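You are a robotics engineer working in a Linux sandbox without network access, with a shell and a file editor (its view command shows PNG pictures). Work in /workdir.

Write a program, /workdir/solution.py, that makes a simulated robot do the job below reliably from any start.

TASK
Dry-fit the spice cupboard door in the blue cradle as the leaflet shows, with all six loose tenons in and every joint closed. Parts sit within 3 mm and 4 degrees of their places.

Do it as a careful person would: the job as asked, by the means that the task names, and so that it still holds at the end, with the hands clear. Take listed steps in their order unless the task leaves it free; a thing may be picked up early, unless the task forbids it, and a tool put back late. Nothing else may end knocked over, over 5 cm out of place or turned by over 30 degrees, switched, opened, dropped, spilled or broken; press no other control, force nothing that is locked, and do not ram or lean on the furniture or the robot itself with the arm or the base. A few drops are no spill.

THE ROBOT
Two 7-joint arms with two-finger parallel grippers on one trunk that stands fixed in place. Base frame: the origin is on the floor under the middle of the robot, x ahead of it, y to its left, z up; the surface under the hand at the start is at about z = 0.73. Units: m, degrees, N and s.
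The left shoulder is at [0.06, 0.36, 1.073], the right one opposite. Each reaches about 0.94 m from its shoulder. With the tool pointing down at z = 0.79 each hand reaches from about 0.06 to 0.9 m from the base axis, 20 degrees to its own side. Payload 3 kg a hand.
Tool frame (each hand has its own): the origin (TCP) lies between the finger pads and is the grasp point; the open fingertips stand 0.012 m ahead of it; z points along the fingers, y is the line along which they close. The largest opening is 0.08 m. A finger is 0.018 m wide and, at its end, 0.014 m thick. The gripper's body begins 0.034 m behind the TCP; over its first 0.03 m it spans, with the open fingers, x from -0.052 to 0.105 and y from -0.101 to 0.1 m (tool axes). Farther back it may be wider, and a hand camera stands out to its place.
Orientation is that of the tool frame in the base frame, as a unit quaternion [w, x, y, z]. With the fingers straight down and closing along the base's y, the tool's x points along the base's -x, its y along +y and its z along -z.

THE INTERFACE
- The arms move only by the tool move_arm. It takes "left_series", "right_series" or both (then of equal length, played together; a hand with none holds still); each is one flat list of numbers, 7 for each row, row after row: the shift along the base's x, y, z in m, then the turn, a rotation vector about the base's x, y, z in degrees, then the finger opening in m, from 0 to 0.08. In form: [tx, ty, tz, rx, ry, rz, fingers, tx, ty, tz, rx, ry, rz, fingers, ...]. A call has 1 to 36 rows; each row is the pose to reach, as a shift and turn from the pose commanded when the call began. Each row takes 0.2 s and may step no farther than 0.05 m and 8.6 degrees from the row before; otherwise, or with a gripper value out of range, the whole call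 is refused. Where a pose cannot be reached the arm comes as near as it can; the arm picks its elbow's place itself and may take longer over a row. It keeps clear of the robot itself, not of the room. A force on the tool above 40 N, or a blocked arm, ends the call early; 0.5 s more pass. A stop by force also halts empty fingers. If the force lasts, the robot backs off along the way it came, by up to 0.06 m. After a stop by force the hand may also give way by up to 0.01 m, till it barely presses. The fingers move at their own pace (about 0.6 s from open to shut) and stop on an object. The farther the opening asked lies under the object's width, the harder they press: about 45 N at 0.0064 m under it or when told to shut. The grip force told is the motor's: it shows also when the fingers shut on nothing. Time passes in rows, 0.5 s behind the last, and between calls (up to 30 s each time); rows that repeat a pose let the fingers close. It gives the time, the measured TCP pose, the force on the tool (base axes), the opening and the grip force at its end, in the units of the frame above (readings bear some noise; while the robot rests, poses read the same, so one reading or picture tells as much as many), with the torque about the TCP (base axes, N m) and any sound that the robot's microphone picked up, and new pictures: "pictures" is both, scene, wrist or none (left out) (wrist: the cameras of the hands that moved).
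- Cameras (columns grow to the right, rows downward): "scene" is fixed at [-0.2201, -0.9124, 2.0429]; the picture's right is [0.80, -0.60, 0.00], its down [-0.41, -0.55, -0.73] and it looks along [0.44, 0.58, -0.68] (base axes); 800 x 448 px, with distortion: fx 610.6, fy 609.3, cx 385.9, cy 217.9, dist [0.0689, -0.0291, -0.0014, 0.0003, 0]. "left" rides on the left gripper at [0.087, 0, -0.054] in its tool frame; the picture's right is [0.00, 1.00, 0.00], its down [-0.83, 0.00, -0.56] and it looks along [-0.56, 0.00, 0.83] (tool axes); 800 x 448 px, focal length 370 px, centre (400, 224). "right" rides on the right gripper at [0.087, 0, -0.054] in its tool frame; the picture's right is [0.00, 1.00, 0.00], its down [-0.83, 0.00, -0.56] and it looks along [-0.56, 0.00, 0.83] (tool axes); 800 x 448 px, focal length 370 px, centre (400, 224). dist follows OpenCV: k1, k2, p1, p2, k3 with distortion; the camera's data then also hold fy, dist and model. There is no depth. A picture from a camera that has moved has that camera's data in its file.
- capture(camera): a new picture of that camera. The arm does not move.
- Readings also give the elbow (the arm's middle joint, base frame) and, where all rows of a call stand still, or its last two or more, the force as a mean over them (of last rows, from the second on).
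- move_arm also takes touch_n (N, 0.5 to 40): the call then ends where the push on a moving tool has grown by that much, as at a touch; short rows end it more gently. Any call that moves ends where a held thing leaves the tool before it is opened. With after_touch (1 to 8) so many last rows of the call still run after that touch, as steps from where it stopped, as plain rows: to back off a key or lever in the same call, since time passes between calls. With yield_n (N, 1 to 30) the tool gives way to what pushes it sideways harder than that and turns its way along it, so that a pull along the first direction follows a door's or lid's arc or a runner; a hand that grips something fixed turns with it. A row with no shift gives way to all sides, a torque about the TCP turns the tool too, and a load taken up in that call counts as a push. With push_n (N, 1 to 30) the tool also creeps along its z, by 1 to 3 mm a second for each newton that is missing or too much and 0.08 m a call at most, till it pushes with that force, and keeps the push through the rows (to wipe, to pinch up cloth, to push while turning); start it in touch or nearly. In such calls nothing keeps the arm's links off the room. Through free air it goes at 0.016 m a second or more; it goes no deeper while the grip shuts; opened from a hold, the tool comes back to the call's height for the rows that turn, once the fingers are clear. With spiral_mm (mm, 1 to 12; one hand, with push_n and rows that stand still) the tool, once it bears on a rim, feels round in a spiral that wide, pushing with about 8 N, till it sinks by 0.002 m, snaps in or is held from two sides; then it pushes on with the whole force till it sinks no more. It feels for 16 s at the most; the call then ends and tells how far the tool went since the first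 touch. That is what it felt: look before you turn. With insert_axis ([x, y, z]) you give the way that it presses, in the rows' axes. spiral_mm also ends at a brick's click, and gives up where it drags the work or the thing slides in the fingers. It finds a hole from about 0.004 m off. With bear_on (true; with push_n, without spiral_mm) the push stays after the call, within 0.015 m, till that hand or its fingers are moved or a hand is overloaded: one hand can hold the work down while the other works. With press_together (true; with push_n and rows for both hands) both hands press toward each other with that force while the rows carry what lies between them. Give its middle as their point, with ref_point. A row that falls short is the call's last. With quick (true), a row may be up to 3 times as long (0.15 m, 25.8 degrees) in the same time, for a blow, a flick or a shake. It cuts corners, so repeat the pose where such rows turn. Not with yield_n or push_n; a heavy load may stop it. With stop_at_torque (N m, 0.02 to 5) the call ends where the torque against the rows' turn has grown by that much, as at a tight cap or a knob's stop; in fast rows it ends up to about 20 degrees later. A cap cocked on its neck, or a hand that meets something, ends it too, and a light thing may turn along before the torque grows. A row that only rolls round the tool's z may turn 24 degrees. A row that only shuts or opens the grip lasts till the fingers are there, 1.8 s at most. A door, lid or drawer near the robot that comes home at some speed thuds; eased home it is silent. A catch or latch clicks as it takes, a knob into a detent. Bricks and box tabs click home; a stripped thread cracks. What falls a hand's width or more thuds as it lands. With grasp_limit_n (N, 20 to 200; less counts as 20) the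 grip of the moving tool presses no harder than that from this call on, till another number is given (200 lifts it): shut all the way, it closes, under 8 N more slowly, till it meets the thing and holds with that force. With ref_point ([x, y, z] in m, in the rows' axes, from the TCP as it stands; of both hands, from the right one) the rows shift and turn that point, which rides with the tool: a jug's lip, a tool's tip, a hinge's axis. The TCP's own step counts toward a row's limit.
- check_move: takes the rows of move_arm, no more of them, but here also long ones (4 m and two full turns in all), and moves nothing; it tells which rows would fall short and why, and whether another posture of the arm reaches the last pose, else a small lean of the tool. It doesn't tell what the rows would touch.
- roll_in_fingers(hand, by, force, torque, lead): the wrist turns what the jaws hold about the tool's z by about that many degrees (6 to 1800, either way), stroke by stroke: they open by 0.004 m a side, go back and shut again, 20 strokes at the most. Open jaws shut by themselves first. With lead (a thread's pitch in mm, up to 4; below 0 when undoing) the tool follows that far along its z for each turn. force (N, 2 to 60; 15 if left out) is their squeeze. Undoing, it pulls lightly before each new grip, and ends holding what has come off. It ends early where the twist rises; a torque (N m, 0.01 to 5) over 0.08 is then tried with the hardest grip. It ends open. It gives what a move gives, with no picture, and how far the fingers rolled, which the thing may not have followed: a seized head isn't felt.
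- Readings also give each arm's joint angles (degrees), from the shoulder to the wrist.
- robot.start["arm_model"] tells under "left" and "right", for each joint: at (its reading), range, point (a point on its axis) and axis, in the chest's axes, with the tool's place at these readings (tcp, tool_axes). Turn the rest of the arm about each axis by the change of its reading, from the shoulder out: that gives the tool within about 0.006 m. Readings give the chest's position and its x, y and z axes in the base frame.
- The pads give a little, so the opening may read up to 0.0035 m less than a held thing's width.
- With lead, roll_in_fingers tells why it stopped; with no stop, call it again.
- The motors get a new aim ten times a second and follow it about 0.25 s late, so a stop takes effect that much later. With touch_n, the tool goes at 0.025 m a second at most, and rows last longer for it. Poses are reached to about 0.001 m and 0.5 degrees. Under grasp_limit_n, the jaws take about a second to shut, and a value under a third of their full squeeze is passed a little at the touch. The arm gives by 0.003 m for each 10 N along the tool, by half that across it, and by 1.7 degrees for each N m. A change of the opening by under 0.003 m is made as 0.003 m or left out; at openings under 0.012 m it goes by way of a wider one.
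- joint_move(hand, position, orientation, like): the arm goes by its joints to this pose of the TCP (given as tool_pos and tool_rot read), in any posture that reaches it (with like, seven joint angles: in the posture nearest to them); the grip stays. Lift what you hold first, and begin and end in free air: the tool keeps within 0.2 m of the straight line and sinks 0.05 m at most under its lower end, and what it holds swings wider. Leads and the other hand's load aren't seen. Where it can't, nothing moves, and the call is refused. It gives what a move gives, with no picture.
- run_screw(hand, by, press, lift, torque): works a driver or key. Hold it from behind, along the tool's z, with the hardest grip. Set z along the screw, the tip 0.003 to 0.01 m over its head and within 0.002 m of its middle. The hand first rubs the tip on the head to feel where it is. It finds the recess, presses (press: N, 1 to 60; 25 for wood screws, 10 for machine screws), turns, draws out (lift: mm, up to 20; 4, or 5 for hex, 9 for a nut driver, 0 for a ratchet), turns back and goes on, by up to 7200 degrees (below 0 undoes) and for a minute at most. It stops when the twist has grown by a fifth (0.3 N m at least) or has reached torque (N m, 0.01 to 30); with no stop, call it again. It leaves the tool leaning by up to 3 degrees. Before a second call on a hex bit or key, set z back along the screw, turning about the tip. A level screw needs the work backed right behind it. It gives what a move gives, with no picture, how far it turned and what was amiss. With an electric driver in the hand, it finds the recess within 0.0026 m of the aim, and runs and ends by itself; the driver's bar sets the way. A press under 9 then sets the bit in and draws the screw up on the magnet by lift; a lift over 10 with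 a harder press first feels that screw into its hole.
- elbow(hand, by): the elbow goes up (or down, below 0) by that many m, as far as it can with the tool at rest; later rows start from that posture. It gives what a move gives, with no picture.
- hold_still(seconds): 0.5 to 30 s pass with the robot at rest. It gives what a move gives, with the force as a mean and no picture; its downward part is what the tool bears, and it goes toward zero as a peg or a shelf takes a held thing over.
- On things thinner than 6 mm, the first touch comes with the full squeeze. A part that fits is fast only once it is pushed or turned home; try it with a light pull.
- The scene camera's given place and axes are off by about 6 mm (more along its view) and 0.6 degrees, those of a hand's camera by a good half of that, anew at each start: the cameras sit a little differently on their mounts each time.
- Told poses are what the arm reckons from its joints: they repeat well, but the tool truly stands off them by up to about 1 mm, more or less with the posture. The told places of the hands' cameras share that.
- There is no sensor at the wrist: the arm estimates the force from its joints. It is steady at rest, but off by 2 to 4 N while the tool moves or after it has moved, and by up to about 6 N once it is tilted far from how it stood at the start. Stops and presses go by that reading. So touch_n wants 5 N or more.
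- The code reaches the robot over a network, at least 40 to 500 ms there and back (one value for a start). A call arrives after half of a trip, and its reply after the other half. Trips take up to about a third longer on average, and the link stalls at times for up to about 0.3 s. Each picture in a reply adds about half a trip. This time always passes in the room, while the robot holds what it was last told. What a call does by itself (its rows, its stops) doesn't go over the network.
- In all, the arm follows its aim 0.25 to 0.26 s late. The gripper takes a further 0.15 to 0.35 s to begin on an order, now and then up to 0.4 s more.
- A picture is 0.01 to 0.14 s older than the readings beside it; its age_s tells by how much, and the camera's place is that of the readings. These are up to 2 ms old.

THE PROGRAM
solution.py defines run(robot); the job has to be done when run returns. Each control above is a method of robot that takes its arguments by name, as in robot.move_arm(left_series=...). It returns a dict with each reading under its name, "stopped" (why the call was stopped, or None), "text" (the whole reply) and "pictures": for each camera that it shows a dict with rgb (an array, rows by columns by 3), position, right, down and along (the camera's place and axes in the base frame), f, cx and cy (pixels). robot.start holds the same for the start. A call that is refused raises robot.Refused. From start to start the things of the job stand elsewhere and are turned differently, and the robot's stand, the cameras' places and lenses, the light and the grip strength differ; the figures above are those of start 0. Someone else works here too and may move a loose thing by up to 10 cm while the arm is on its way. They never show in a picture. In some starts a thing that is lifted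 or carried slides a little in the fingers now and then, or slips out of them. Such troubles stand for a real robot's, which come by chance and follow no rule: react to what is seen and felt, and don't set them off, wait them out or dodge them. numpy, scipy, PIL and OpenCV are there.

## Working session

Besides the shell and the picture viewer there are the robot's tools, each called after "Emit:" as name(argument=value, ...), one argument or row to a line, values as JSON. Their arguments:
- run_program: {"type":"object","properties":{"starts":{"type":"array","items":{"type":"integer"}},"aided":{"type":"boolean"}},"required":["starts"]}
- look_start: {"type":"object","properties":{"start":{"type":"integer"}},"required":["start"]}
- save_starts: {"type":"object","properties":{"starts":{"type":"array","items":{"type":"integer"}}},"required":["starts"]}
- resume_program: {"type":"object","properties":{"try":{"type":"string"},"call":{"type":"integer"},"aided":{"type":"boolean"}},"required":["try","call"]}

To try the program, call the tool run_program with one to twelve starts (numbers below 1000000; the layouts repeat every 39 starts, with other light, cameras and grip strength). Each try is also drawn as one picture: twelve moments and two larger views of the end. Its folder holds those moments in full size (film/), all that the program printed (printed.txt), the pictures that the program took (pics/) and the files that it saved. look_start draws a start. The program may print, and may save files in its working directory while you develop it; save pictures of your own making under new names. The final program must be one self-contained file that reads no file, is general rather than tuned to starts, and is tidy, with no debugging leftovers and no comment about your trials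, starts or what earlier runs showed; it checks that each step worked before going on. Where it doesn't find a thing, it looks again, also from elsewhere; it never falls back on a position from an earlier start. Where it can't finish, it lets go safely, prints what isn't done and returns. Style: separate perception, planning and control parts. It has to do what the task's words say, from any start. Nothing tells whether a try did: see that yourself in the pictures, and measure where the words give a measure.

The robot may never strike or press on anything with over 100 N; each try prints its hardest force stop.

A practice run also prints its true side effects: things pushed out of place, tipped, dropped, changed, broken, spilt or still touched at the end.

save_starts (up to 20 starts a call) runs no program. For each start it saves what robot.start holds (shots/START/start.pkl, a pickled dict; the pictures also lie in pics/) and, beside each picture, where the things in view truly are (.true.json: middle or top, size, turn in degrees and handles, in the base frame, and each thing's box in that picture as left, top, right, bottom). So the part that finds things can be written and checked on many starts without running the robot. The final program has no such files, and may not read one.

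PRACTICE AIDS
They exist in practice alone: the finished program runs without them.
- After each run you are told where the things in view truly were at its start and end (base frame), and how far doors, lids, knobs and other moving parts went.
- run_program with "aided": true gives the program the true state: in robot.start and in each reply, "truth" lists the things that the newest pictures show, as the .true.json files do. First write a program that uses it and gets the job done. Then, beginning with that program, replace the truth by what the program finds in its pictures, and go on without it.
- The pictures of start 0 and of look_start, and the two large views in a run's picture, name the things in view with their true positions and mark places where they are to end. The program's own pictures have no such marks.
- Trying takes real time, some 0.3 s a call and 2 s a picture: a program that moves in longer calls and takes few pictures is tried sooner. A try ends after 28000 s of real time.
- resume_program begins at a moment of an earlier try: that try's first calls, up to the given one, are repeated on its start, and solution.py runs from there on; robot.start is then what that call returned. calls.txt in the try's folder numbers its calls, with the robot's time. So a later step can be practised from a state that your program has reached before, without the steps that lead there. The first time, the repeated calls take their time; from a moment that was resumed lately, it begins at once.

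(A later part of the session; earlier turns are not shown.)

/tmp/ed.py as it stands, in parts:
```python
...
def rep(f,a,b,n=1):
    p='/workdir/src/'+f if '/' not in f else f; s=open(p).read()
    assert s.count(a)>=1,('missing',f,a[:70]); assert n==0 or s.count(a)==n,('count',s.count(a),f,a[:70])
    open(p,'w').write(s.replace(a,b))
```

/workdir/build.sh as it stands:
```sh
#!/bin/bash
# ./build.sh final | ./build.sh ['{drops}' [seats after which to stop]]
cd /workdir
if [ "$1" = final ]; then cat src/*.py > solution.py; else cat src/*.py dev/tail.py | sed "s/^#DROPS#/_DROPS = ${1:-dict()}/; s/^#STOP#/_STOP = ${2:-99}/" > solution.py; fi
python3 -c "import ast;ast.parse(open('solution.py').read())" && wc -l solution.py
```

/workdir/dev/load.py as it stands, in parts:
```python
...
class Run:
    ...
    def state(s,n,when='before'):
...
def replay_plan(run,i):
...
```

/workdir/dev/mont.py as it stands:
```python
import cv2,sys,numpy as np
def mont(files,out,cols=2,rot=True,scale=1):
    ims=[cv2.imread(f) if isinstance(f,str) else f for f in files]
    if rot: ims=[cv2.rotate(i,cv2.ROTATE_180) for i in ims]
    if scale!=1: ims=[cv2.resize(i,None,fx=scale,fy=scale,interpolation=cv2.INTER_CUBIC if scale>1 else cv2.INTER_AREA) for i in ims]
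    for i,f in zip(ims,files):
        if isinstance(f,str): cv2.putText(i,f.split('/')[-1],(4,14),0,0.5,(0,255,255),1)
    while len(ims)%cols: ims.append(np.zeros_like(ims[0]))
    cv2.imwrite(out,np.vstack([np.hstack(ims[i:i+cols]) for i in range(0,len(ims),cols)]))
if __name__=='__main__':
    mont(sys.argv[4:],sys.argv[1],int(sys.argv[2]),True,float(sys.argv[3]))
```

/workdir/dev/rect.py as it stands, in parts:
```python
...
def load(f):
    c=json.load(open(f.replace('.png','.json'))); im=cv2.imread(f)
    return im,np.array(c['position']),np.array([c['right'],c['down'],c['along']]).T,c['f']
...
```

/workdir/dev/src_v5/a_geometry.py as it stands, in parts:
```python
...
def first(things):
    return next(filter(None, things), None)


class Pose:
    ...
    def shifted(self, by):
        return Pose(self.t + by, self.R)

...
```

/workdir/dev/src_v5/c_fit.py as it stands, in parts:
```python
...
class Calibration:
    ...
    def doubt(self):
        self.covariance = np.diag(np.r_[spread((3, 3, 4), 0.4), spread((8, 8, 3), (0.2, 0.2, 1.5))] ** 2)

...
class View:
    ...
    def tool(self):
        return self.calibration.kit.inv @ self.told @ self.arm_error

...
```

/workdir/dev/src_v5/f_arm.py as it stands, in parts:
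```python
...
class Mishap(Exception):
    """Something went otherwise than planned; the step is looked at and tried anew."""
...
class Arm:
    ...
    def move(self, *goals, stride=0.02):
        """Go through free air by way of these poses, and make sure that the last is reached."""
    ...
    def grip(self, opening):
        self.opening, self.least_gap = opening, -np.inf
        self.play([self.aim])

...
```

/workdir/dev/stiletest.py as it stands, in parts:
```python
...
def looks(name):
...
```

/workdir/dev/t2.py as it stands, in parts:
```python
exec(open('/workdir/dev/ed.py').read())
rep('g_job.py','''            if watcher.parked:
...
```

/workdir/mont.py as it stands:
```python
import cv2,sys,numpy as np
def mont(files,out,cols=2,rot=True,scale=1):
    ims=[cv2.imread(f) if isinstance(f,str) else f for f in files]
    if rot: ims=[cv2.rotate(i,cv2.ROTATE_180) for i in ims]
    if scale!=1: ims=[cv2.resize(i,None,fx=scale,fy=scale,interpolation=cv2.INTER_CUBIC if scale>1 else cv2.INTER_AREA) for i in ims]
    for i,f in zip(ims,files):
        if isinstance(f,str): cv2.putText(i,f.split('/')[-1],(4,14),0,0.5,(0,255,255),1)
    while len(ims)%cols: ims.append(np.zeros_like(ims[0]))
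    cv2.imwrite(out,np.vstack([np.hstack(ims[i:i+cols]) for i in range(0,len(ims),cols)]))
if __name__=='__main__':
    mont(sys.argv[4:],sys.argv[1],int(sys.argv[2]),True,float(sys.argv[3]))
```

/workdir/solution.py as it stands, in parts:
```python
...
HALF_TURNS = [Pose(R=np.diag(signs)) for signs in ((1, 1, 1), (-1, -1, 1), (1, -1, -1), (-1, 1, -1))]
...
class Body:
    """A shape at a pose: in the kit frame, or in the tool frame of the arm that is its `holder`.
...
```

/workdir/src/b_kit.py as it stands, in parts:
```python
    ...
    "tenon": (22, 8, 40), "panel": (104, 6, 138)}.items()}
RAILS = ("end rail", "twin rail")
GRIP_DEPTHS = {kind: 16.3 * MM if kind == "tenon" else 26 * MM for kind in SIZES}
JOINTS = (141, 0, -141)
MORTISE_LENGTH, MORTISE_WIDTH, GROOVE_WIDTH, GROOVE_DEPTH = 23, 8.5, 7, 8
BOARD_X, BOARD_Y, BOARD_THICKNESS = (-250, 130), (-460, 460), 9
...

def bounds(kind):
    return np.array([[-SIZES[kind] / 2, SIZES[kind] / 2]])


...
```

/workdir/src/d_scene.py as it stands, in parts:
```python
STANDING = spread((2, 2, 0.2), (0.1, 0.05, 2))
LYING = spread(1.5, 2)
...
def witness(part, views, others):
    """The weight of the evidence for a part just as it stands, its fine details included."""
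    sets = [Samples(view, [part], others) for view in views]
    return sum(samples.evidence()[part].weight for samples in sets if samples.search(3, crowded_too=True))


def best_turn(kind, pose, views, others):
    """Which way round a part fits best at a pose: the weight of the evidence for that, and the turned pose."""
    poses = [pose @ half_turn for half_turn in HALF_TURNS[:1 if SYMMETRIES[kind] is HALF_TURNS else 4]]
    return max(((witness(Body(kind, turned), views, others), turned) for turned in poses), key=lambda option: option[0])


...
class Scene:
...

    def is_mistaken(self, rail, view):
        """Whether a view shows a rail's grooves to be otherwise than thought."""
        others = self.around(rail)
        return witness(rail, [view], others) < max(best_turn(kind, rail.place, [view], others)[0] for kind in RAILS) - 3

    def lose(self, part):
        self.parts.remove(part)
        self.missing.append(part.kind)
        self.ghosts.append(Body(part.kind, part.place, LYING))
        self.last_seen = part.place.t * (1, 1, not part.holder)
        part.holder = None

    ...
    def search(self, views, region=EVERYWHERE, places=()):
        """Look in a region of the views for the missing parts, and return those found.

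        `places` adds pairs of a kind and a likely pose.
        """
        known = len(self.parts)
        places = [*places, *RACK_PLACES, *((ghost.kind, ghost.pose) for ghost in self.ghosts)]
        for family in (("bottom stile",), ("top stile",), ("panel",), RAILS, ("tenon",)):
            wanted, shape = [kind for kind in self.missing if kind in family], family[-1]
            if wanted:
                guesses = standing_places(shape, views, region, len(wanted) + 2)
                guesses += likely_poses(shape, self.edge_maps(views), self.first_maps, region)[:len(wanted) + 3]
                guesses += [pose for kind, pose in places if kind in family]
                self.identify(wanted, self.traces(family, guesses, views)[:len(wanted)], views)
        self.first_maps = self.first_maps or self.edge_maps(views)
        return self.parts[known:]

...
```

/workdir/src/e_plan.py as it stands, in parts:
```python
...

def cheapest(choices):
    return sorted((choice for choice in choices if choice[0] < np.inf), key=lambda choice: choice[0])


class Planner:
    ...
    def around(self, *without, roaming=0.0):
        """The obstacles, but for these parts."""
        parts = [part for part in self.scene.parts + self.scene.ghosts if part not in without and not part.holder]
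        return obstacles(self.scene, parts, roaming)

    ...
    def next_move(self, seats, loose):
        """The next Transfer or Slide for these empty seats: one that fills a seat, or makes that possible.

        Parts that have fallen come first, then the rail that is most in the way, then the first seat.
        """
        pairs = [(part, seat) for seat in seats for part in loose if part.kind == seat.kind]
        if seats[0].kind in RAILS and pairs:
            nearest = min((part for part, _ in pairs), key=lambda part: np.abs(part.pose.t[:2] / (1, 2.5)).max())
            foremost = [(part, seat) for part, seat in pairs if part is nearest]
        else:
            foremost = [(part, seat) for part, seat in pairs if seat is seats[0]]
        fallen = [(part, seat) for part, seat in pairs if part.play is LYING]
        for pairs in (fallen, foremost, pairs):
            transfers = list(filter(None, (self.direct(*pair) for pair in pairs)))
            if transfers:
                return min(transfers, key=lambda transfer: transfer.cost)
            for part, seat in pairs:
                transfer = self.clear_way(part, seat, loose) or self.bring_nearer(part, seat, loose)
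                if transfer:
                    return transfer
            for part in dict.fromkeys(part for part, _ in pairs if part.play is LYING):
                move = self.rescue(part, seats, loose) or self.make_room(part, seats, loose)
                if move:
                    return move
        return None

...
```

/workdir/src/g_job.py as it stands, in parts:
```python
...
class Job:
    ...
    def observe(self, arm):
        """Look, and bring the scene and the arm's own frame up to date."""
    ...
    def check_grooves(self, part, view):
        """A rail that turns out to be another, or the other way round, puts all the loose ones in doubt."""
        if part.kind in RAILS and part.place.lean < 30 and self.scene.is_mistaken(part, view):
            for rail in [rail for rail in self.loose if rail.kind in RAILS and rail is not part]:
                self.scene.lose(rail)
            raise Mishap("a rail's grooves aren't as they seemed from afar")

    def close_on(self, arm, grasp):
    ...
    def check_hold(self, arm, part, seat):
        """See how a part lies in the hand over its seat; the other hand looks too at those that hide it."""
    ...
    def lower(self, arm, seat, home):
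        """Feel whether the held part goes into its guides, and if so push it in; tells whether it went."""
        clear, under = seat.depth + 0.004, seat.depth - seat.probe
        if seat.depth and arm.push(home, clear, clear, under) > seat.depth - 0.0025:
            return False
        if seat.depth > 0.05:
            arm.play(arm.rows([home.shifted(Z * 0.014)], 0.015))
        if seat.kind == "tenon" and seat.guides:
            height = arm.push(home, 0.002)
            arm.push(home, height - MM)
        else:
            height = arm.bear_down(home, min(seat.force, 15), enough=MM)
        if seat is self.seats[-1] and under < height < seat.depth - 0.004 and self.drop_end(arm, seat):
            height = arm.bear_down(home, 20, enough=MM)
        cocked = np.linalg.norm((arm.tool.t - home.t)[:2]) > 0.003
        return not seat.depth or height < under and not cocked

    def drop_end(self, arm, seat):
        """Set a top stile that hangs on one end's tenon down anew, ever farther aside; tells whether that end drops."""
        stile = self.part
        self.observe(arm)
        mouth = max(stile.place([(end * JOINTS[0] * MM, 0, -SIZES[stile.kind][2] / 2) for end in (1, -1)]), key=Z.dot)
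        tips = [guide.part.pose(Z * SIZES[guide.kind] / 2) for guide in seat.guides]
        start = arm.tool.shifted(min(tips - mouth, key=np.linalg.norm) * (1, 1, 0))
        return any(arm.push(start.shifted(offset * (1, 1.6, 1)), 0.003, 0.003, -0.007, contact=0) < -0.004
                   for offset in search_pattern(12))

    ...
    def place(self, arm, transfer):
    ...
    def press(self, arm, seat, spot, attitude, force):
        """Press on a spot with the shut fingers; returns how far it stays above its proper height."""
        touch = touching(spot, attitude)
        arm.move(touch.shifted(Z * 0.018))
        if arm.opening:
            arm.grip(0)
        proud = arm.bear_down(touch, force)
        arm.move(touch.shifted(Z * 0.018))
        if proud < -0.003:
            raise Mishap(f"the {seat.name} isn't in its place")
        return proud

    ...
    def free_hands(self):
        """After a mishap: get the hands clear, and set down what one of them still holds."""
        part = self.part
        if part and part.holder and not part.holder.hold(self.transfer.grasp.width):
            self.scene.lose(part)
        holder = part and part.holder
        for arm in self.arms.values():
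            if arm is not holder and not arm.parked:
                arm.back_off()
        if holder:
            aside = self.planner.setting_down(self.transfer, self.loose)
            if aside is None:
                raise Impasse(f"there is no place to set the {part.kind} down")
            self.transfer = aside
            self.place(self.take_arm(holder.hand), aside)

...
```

```bash
cd /workdir && python3 - <<'E'
exec(open('/workdir/dev/ed.py').read())
G='src/g_job.py'; P='src/e_plan.py'; S='src/d_scene.py'
rep(G,'''        """A rail that turns out to be another, or the other way round, puts all the loose ones in doubt."""
        if part.kind in RAILS and part.place.lean < 30 and self.scene.is_mistaken(part, view):
            for rail in [rail for rail in self.loose if rail.kind in RAILS and rail is not part]:
                self.scene.lose(rail)
            raise Mishap("a rail's grooves aren't as they seemed from afar")
''','''        """A part that turns out to be another, or the other way round, puts the loose ones like it in doubt."""
        if part.kind not in ("tenon", "panel") and part.place.lean < 30 and self.scene.is_mistaken(part, view):
            for other in [other for other in self.loose if other.kind in family_of(part.kind) and other is not part]:
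                self.scene.lose(other)
            raise Mishap(f"the {part.kind}'s grooves aren't as they seemed from afar")
''')
rep(S,'''    def is_mistaken(self, rail, view):
        """Whether a view shows a rail's grooves to be otherwise than thought."""
        others = self.around(rail)
        return witness(rail, [view], others) < max(best_turn(kind, rail.place, [view], others)[0] for kind in RAILS) - 3
''','''    def is_mistaken(self, part, view):
        """Whether a view shows a part's grooves to be otherwise than thought."""
        others = self.around(part)
        best = max(best_turn(kind, part.place, [view], others)[0] for kind in family_of(part.kind))
        return witness(part, [view], others) < best - 3
''')
rep(S,'''        for family in (("bottom stile",), ("top stile",), ("panel",), RAILS, ("tenon",)):''','''        for family in FAMILIES:''')
rep('src/b_kit.py','''RAILS = ("end rail", "twin rail")
''','''RAILS = ("end rail", "twin rail")
FAMILIES = (("bottom stile",), ("top stile",), ("panel",), RAILS, ("tenon",))
"""The kinds of parts, largest first; those that differ only in their grooves go together."""
''')
rep('src/b_kit.py','''def bounds(kind):''','''def family_of(kind):
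    return first(family for family in FAMILIES if kind in family)


def bounds(kind):''')
rep(G,'''        if arm.opening:
            arm.grip(0)
        proud''','''        if arm.opening:
            arm.grip(0)
        if arm.gap > 0.003:
            raise Mishap(f"the {seat.name} stands too high")
        proud''')
rep(G,'> seat.depth - 0.0025:','> seat.depth - 0.4 * seat.probe:')
rep(G,'''        stile = self.part
        self.observe(arm)
''','''        stile = self.part
        self.check_hold(arm, stile, seat)
''')
rep(G,'''        if holder:
            aside =''','''        if holder:
            with suppress(OutOfReach):
                holder.move(holder.tool.shifted(Z * np.clip(0.2 - holder.tool.t[2], 0, 0.06)))
            aside =''')
rep(P,'''        fallen = [(part, seat) for part, seat in pairs if part.play is LYING]
''','''        fallen = [(part, seat) for part, seat in pairs if has_fallen(part)]
''')
rep(P,'''for part in dict.fromkeys(part for part, _ in pairs if part.play is LYING):''','''for part in filter(has_fallen, dict.fromkeys(part for part, _ in pairs)):''')
rep(P,'''def cheapest(choices):''','''def has_fallen(part):
    """Whether a part lies about, or is a tenon that stands out of its rack."""
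    return part.play is LYING or part.kind == "tenon" and part.play is STANDING


def cheapest(choices):''')
E
./build.sh final; sed -n 1,58p dev/load.py
```

```text
2589 solution.py
import types,sys,pickle,json,time,glob
sys.path.insert(0,'/workdir/dev')
for _f in sorted(glob.glob('/workdir/src/*.py')): exec(compile(open(_f).read(),_f,'exec'))
np.set_printoptions(precision=2,suppress=True,linewidth=170)
KIND={'grooved stile':'stile','end rail':'end rail','twin groove rail':'twin rail','loose tenon':'tenon','painted door panel':'panel'}
def start_of(s): return pickle.load(open(f'/workdir/shots/{s}/start.pkl','rb'))
def truth_of(s):
    seen={}
    for c in ('scene','left','right'):
        for t in json.load(open(f'/workdir/shots/{s}/pics/000_{c}.true.json'))['things']: seen[(t['name'],tuple(t.get('centre',t.get('top',[]))))]=t
    T=list(seen.values()); top=[t for t in T if t['name']=='grooved stile' and t['tilt']>170][0]
    return np.array([top['centre'][0]+0.12,top['centre'][1],0.739]),T
def told_of(r,h):
    q=r[h+'_tool_rot']; return Pose(r[h+'_tool_pos'],Rotation.from_quat([*q[1:],q[0]]).as_matrix())
def draw(view,bodies,scale=1):
    s=Samples(view,bodies); s.search(3); m,t=s.match(0.8)
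    im=cv2.resize(np.clip(view.image[...,::-1],0,255).astype('u1'),None,fx=scale,fy=scale,interpolation=cv2.INTER_CUBIC)
    for p,mm,tt in zip(s.pixels,m,t):
        cv2.circle(im,tuple(int(round(((v+0.5)*scale-0.5)*16)) for v in p),12 if scale==1 else 18,(0,255,0) if tt>0.5 and abs(mm)<1 else (0,0,255),-1,cv2.LINE_AA,4)
    return im
from mont import mont
class Run:
    def __init__(s,name):
        s.dir=glob.glob(f'/workdir/runs/{name}*')[0]; s.log=pickle.load(open(s.dir+'/log.pkl','rb')); s.looks={l['call']:l for l in s.log['looks']}
        st=s.log['start']; s.cal={h:Calibration(told_of(st,h).inv@camera_pose(st['pictures'][h])) for h in HANDS}
        s.origin=s.log.get('origin')
        F=sorted([f for f in glob.glob(s.dir+'/pics/*.png') if '/000_' not in f],key=lambda f:int(f.split('/')[-1].split('_')[0])); s.files=dict(zip(s.picture_calls(),F))
        for l in s.log['looks']: s.cal[l['hand']].mount=Pose(*l['mount']); s.cal[l['hand']].kit=Pose(*l['kit'])
    def reply(s,n): return s.log['calls'][n-1][2]
    def picture_calls(s): return [i+1 for i,c in enumerate(s.log['calls']) if c[2]['pictures']]
    def view(s,n):
        r=s.reply(n); (h,p),=r['pictures'].items(); p=dict(p,rgb=cv2.imread(s.files[n])[...,::-1])
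        v=View(p,h,told_of(r,h),r[h+'_finger_gap'],s.cal[h]); v.call=n; return v
    def state(s,n,when='before'):
        l=s.looks[n]; v=s.view(n); sc=Scene(); sc.parts=[]; focus=[]
        s.cal[v.hand].mount=Pose(*l['mount']); s.cal[v.hand].kit=Pose(*l['kit'])
        for k,p,play,holder,f,*more in l[when]:
            b=Body(k,Pose(*p),play); sc.parts.append(b)
            if holder: b.holder=types.SimpleNamespace(hand=holder,tool=v.tool) if isinstance(holder,str) else types.SimpleNamespace(hand=holder[0],tool=Pose(*holder[1]))
            if holder and not isinstance(holder,str): b.as_put=Pose(*holder[2])
            if more: b.doubt=more[0]
            if f: focus.append(b)
        if when=='after': v.arm_error=Pose(*l['arm_error'])
        return v,sc,focus
def crop(v,sc,body,scale=3,size=(260,220)):
    im=draw(v,[sc.kit]+sc.parts,scale)
    c=v.pixels(v.to_camera(body).t[None])[0]; x0=int(np.clip(c[0]-size[0]/2,0,800-size[0])); y0=int(np.clip(c[1]-size[1]/2,0,448-size[1]))
    return im[y0*scale:(y0+size[1])*scale,x0*scale:(x0+size[0])*scale].copy()
def replay_search(run,i):
    s=run.log['searches'][i]; sc=Scene(); sc.parts=[Body(k,Pose(*p),play) for k,p,play in s['parts']]; sc.missing=list(s['missing']); sc.leaflet.pose=Pose(*s['leaflet'])
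    def views(s):
        out=[run.view(n) for n in s['calls']]
        for v,e in zip(out,s['errors']): v.arm_error=Pose(*e)
        return out
    if i:
        s0=run.log['searches'][1 if run.log['searches'][1]['calls']==run.log['searches'][0]['calls'] and i>1 else 0]; sc0=Scene(); sc0.leaflet.pose=sc.leaflet.pose
        sc0.parts=[Body(k,Pose(*p),play) for k,p,play in run.log['plans'][0]['parts'] and [x[:3] for x in run.log['plans'][0]['parts']]]; sc.first_maps=sc0.edge_maps(views(s0))
    return sc,views(s),(s['args'] or [EVERYWHERE])[0]
```

```bash
cd /workdir && wc -l solution.py && cat > dev/groovetest.py <<'E'
exec(open('/workdir/dev/load.py').read())
from multiprocessing import Pool
def job(name):
    run=Run(name); out=[]
    for n,l in run.looks.items():
        if not any('stile' in p[0] and p[4] for p in l['after']): continue
        v,sc,focus=run.state(n,'after')
        for p in focus:
            if 'stile' in p.kind and p.place.lean<30 and (not p.holder or p.holder.hand==v.hand) and np.linalg.norm((p.place.t-v.tool.t)[:2])<0.07:
                o=sc.around(p); w=witness(p,[v],o); ws=[witness(Body(p.kind,p.place@h),[v],o) for h in HALF_TURNS]
                out.append((name,n,p.kind,bool(p.holder),round(w,1),np.round(ws,1).tolist(),round(max(ws)-w,1),round(max(ws[2:])-max(ws[:2]),1)))
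    return out
if __name__=='__main__':
    names=[d.split('/')[-1] for a in sys.argv[1:] for d in sorted(glob.glob('/workdir/runs/'+a+'*'))]
    R=[r for o in Pool(8).map(job,names) for r in o]
    for k in ('bottom stile','top stile'):
        for h in (False,True):
            m=[r[7] for r in R if r[2]==k and r[3]==h]; print(k,h,len(m),np.percentile(m,[0,5,50,95,100]))
    for r in R:
        if r[6]>1 or r[7]>-2: print(r)
E
export OMP_NUM_THREADS=1 OPENBLAS_NUM_THREADS=1; timeout 550 python3 dev/groovetest.py 027_ 028_ 2>&1 | tail -40
```

```text
2589 solution.py
('028_start244', 440, 'bottom stile', False, 0, [0, 0, 0, 0], 0, 0)
('028_start244', 455, 'bottom stile', False, 0, [0, 0, 0, 0], 0, 0)
('028_start245', 417, 'bottom stile', False, 11.0, [11.0, 11.0, 25.0, 25.0], 14.0, 14.0)
('028_start245', 434, 'bottom stile', False, 9.0, [9.0, 9.0, 21.0, 21.0], 12.0, 12.0)
('028_start245', 493, 'bottom stile', False, 0, [0, 0, 0, 0], 0, 0)
('028_start245', 497, 'bottom stile', False, 0, [0, 0, 0, 0], 0, 0)
('028_start245', 502, 'bottom stile', False, 0, [0, 0, 0, 0], 0, 0)
('028_start245', 516, 'bottom stile', False, 0, [0, 0, 0, 0], 0, 0)
('028_start245', 531, 'bottom stile', False, 0, [0, 0, 0, 0], 0, 0)
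('028_start246', 305, 'bottom stile', False, 0, [0, 0, 0, 0], 0, 0)
('028_start246', 388, 'bottom stile', False, 1.5, [1.5, 1.5, 6.0, 6.0], 4.5, 4.5)
('028_start246', 453, 'bottom stile', False, 0, [0, 0, 0, 0], 0, 0)
('028_start246', 457, 'bottom stile', False, 0, [0, 0, 0, 0], 0, 0)
('028_start246', 474, 'bottom stile', False, 0, [0, 0, 0, 0], 0, 0)
('028_start247', 460, 'bottom stile', False, 0, [0, 0, 0, 0], 0, 0)
('028_start247', 462, 'bottom stile', False, 0, [0, 0, 0, 0], 0, 0)
('028_start247', 477, 'bottom stile', False, 0, [0, 0, 0, 0], 0, 0)
('028_start247', 581, 'bottom stile', False, 0, [0, 0, 0, 0], 0, 0)
('028_start247', 581, 'top stile', True, 106.5, [106.5, 106.5, 205.5, 205.5], 99.0, 99.0)
('028_start247', 585, 'bottom stile', False, 0, [0, 0, 0, 0], 0, 0)
('028_start247', 585, 'top stile', True, 106.5, [106.5, 106.5, 204.5, 204.5], 98.0, 98.0)
('028_start247', 627, 'bottom stile', False, 0, [0, 0, 0, 0], 0, 0)
('028_start247', 647, 'bottom stile', False, 0, [0, 0, 0, 0], 0, 0)
('028_start247', 651, 'bottom stile', False, 0, [0, 0, 0, 0], 0, 0)
('028_start247', 665, 'bottom stile', False, 0, [0, 0, 0, 0], 0, 0)
('028_start248', 347, 'bottom stile', False, 4.0, [4.0, 4.0, 16.0, 16.0], 12.0, 12.0)
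('028_start248', 365, 'bottom stile', False, 19.5, [19.5, 19.5, 21.0, 21.0], 1.5, 1.5)
('028_start249', 357, 'bottom stile', False, 0, [0, 0, 0, 0], 0, 0)
('028_start249', 422, 'bottom stile', False, 7.5, [7.5, 7.5, 7.5, 7.5], 0.0, 0.0)
('028_start249', 505, 'bottom stile', False, 0, [0, 0, 0, 0], 0, 0)
('028_start249', 509, 'bottom stile', False, 0, [0, 0, 0, 0], 0, 0)
('028_start249', 525, 'bottom stile', False, 0, [0, 0, 0, 0], 0, 0)
('028_start250', 333, 'bottom stile', False, 0, [0, 0, 0, 0], 0, 0)
('028_start250', 337, 'bottom stile', False, 0.5, [0.5, 0.5, 2.5, 2.5], 2.0, 2.0)
('028_start250', 350, 'bottom stile', False, 0, [0, 0, 0, 0], 0, 0)
('028_start250', 414, 'bottom stile', False, 9.0, [9.0, 9.0, 9.0, 9.0], 0.0, 0.0)
('028_start250', 430, 'bottom stile', False, 8.0, [8.0, 8.0, 7.0, 7.0], 0.0, -1.0)
('028_start250', 512, 'bottom stile', False, 0, [0, 0, 0, 0], 0, 0)
('028_start250', 516, 'bottom stile', False, 0, [0, 0, 0, 0], 0, 0)
('028_start250', 531, 'bottom stile', False, 0, [0, 0, 0, 0], 0, 0)
```

```bash
cd /workdir && python3 - <<'E'
s=open('dev/groovetest.py').read()
s=s.replace("    for n,l in run.looks.items():\n","    end=min([p['call'] for p in run.log['plans'] if p['seats']!=['bottom stile']] or [999]); begin=min([p['call'] for p in run.log['plans'] if p['seats']==['top stile']] or [999])\n    for n,l in run.looks.items():\n        if end<n<begin: continue\n")
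s=s.replace("if 'stile' in p.kind and p.place","if p.kind==('bottom stile' if n<=end else 'top stile') and p.place")
s=s.replace("if r[6]>1 or r[7]>-2","if r[6]>3 or r[7]>-10")
open('dev/groovetest.py','w').write(s)
E
export OMP_NUM_THREADS=1 OPENBLAS_NUM_THREADS=1; timeout 550 python3 dev/groovetest.py 027_ 028_ 2>&1 | head -30
```

```text
bottom stile False 74 [-115.5  -114.17 -111.   -108.83 -105.5 ]
bottom stile True 48 [-116.   -115.15 -113.5  -110.5  -107.5 ]
top stile False 92 [-116.   -114.5  -111.   -104.28  -96.5 ]
top stile True 55 [-116.  -115.5 -113.5 -100.1   99. ]
('028_start247', 581, 'top stile', True, 106.5, [106.5, 106.5, 205.5, 205.5], 99.0, 99.0)
('028_start247', 585, 'top stile', True, 106.5, [106.5, 106.5, 204.5, 204.5], 98.0, 98.0)
```

```bash
cd /workdir && export OMP_NUM_THREADS=1 OPENBLAS_NUM_THREADS=1; python3 - <<'E'
exec(open('/workdir/dev/load.py').read())
run=Run('028_start248')
for i,p in enumerate(run.log['plans']):
    if p['call'] in (100,365):
        sc,pl,seats,loose=replay_plan(run,i); t=time.time(); m=pl.next_move(seats,loose)
        print(p['call'],'%.0fs'%(time.time()-t),m and (type(m).__name__,m.part.pose.t*1000,m.hand,getattr(m,'seat',None) and (m.seat.name,m.seat.pose.t*1000,m.grasp.width,m.onward and m.onward.seat.name)))
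E
```

```text
100 4s ('Transfer', array([ -71.59, -116.45,   20.16]), 'left', ('the other hand', array([-150.  ,  -59.15,  330.  ]), np.float64(0.022), 'lower middle tenon'))
365 2s ('Transfer', array([ -71.79, -116.79,   20.35]), 'left', ('the other hand', array([-150.  ,  -59.15,  240.  ]), np.float64(0.022), 'upper right tenon'))
```

```bash
cd /workdir && ./build.sh '{}' 4 && python3 dev/mkresume.py 028_start248 100 && grep -c "^_S=" solution.py
```

```text
2757 solution.py
1
```

Emit:
resume_program(
  try="028_start248",
  call=100,
  aided=true,
)

```text
start 248: the program ran to its end; ended at 380 s after 79 calls; force stops 0; side effects: none; picture: runs/029_start248/film.png
truly, at the start (base frame, m): grooved stile middle [0.495, 0.06, 0.765], turned -90.0 degrees; grooved stile middle [0.565, 0.06, 0.765], turned -90.0 degrees; end rail middle [0.684, 0.417, 0.801], turned -52.0 degrees; twin groove rail middle [0.487, 0.338, 0.801], turned -29.0 degrees; end rail middle [0.444, 0.206, 0.801], turned -127.0 degrees; painted door panel middle [0.672, -0.23, 0.812], turned -90.0 degrees; painted door panel middle [0.732, -0.23, 0.812], turned -90.0 degrees; loose tenon middle [0.505, -0.185, 0.763], turned -90.0 degrees; loose tenon middle [0.505, -0.232, 0.763], turned -90.0 degrees; loose tenon middle [0.505, -0.279, 0.763], turned -90.0 degrees; loose tenon middle [0.56, -0.185, 0.763], turned -90.0 degrees; loose tenon middle [0.56, -0.232, 0.763], turned -90.0 degrees; loose tenon middle [0.56, -0.279, 0.763], turned -90.0 degrees; door cradle middle [0.685, 0.06, 0.757], turned -90.0 degrees; cross screwdriver middle [0.88, -0.251, 0.831], turned -90.0 degrees; door kit board middle [0.625, 0.06, 0.75], turned -90.0 degrees
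truly, at the end (base frame, m): grooved stile middle [0.685, 0.06, 0.773], turned -90.0 degrees; grooved stile middle [0.565, 0.06, 0.765], turned -90.0 degrees; end rail middle [0.684, 0.417, 0.801], turned -52.0 degrees; twin groove rail middle [0.487, 0.338, 0.801], turned -29.0 degrees; end rail middle [0.444, 0.206, 0.801], turned -127.0 degrees; painted door panel middle [0.672, -0.23, 0.812], turned -90.0 degrees; painted door panel middle [0.732, -0.23, 0.812], turned -90.0 degrees; loose tenon middle [0.685, 0.2, 0.795], turned -90.0 degrees; loose tenon middle [0.685, 0.059, 0.795], turned -90.0 degrees; loose tenon middle [0.505, -0.279, 0.763], turned -90.0 degrees; loose tenon middle [0.685, -0.082, 0.795], turned -90.0 degrees; loose tenon middle [0.56, -0.232, 0.763], turned -90.0 degrees; loose tenon middle [0.56, -0.279, 0.763], turned -90.0 degrees
truly, parts that move: way bar (green end pushed in: it drives in; red: o slides from -5 (shut) to 5 (open) mm: 5 at the start, 5 to 5 on the way, 5 at the end; electric cross screwdriver shaft turns from 0 (shut) to 360 (open) degrees: 0 at the start, 0 to 0 on the way, 0 at the end
Not done: enough for this test; the left rail isn't fitted; the middle rail isn't fitted; the right rail isn't fitted; the left panel isn't fitted; the right panel isn't fitted; the upper left tenon isn't fitted; the upper middle tenon isn't fitted; the upper right tenon isn't fitted; the top stile isn't fitted.
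```

```bash
cd /workdir; ls; cat build.sh; wc -l src/*.py; ls runs | tail -20
```

```text
all.txt
build.sh
dev
mont.py
pics
runs
shots
solution.py
src
start0
v
#!/bin/bash
# ./build.sh final | ./build.sh ['{drops}' [seats after which to stop]]
cd /workdir
if [ "$1" = final ]; then cat src/*.py > solution.py; else cat src/*.py dev/tail.py | sed "s/^#DROPS#/_DROPS = ${1:-dict()}/; s/^#STOP#/_STOP = ${2:-99}/" > solution.py; fi
python3 -c "import ast;ast.parse(open('solution.py').read())" && wc -l solution.py
   174 src/a_geometry.py
   161 src/b_kit.py
   384 src/c_fit.py
   263 src/d_find.py
   258 src/d_scene.py
   696 src/e_plan.py
   187 src/f_arm.py
   466 src/g_job.py
  2589 total
027_start241
027_start251
027_start252
027_start257
027_start263
027_start265
027_start268
028_start234
028_start236
028_start237
028_start242
028_start243
028_start244
028_start245
028_start246
028_start247
028_start248
028_start249
028_start250
029_start248
```

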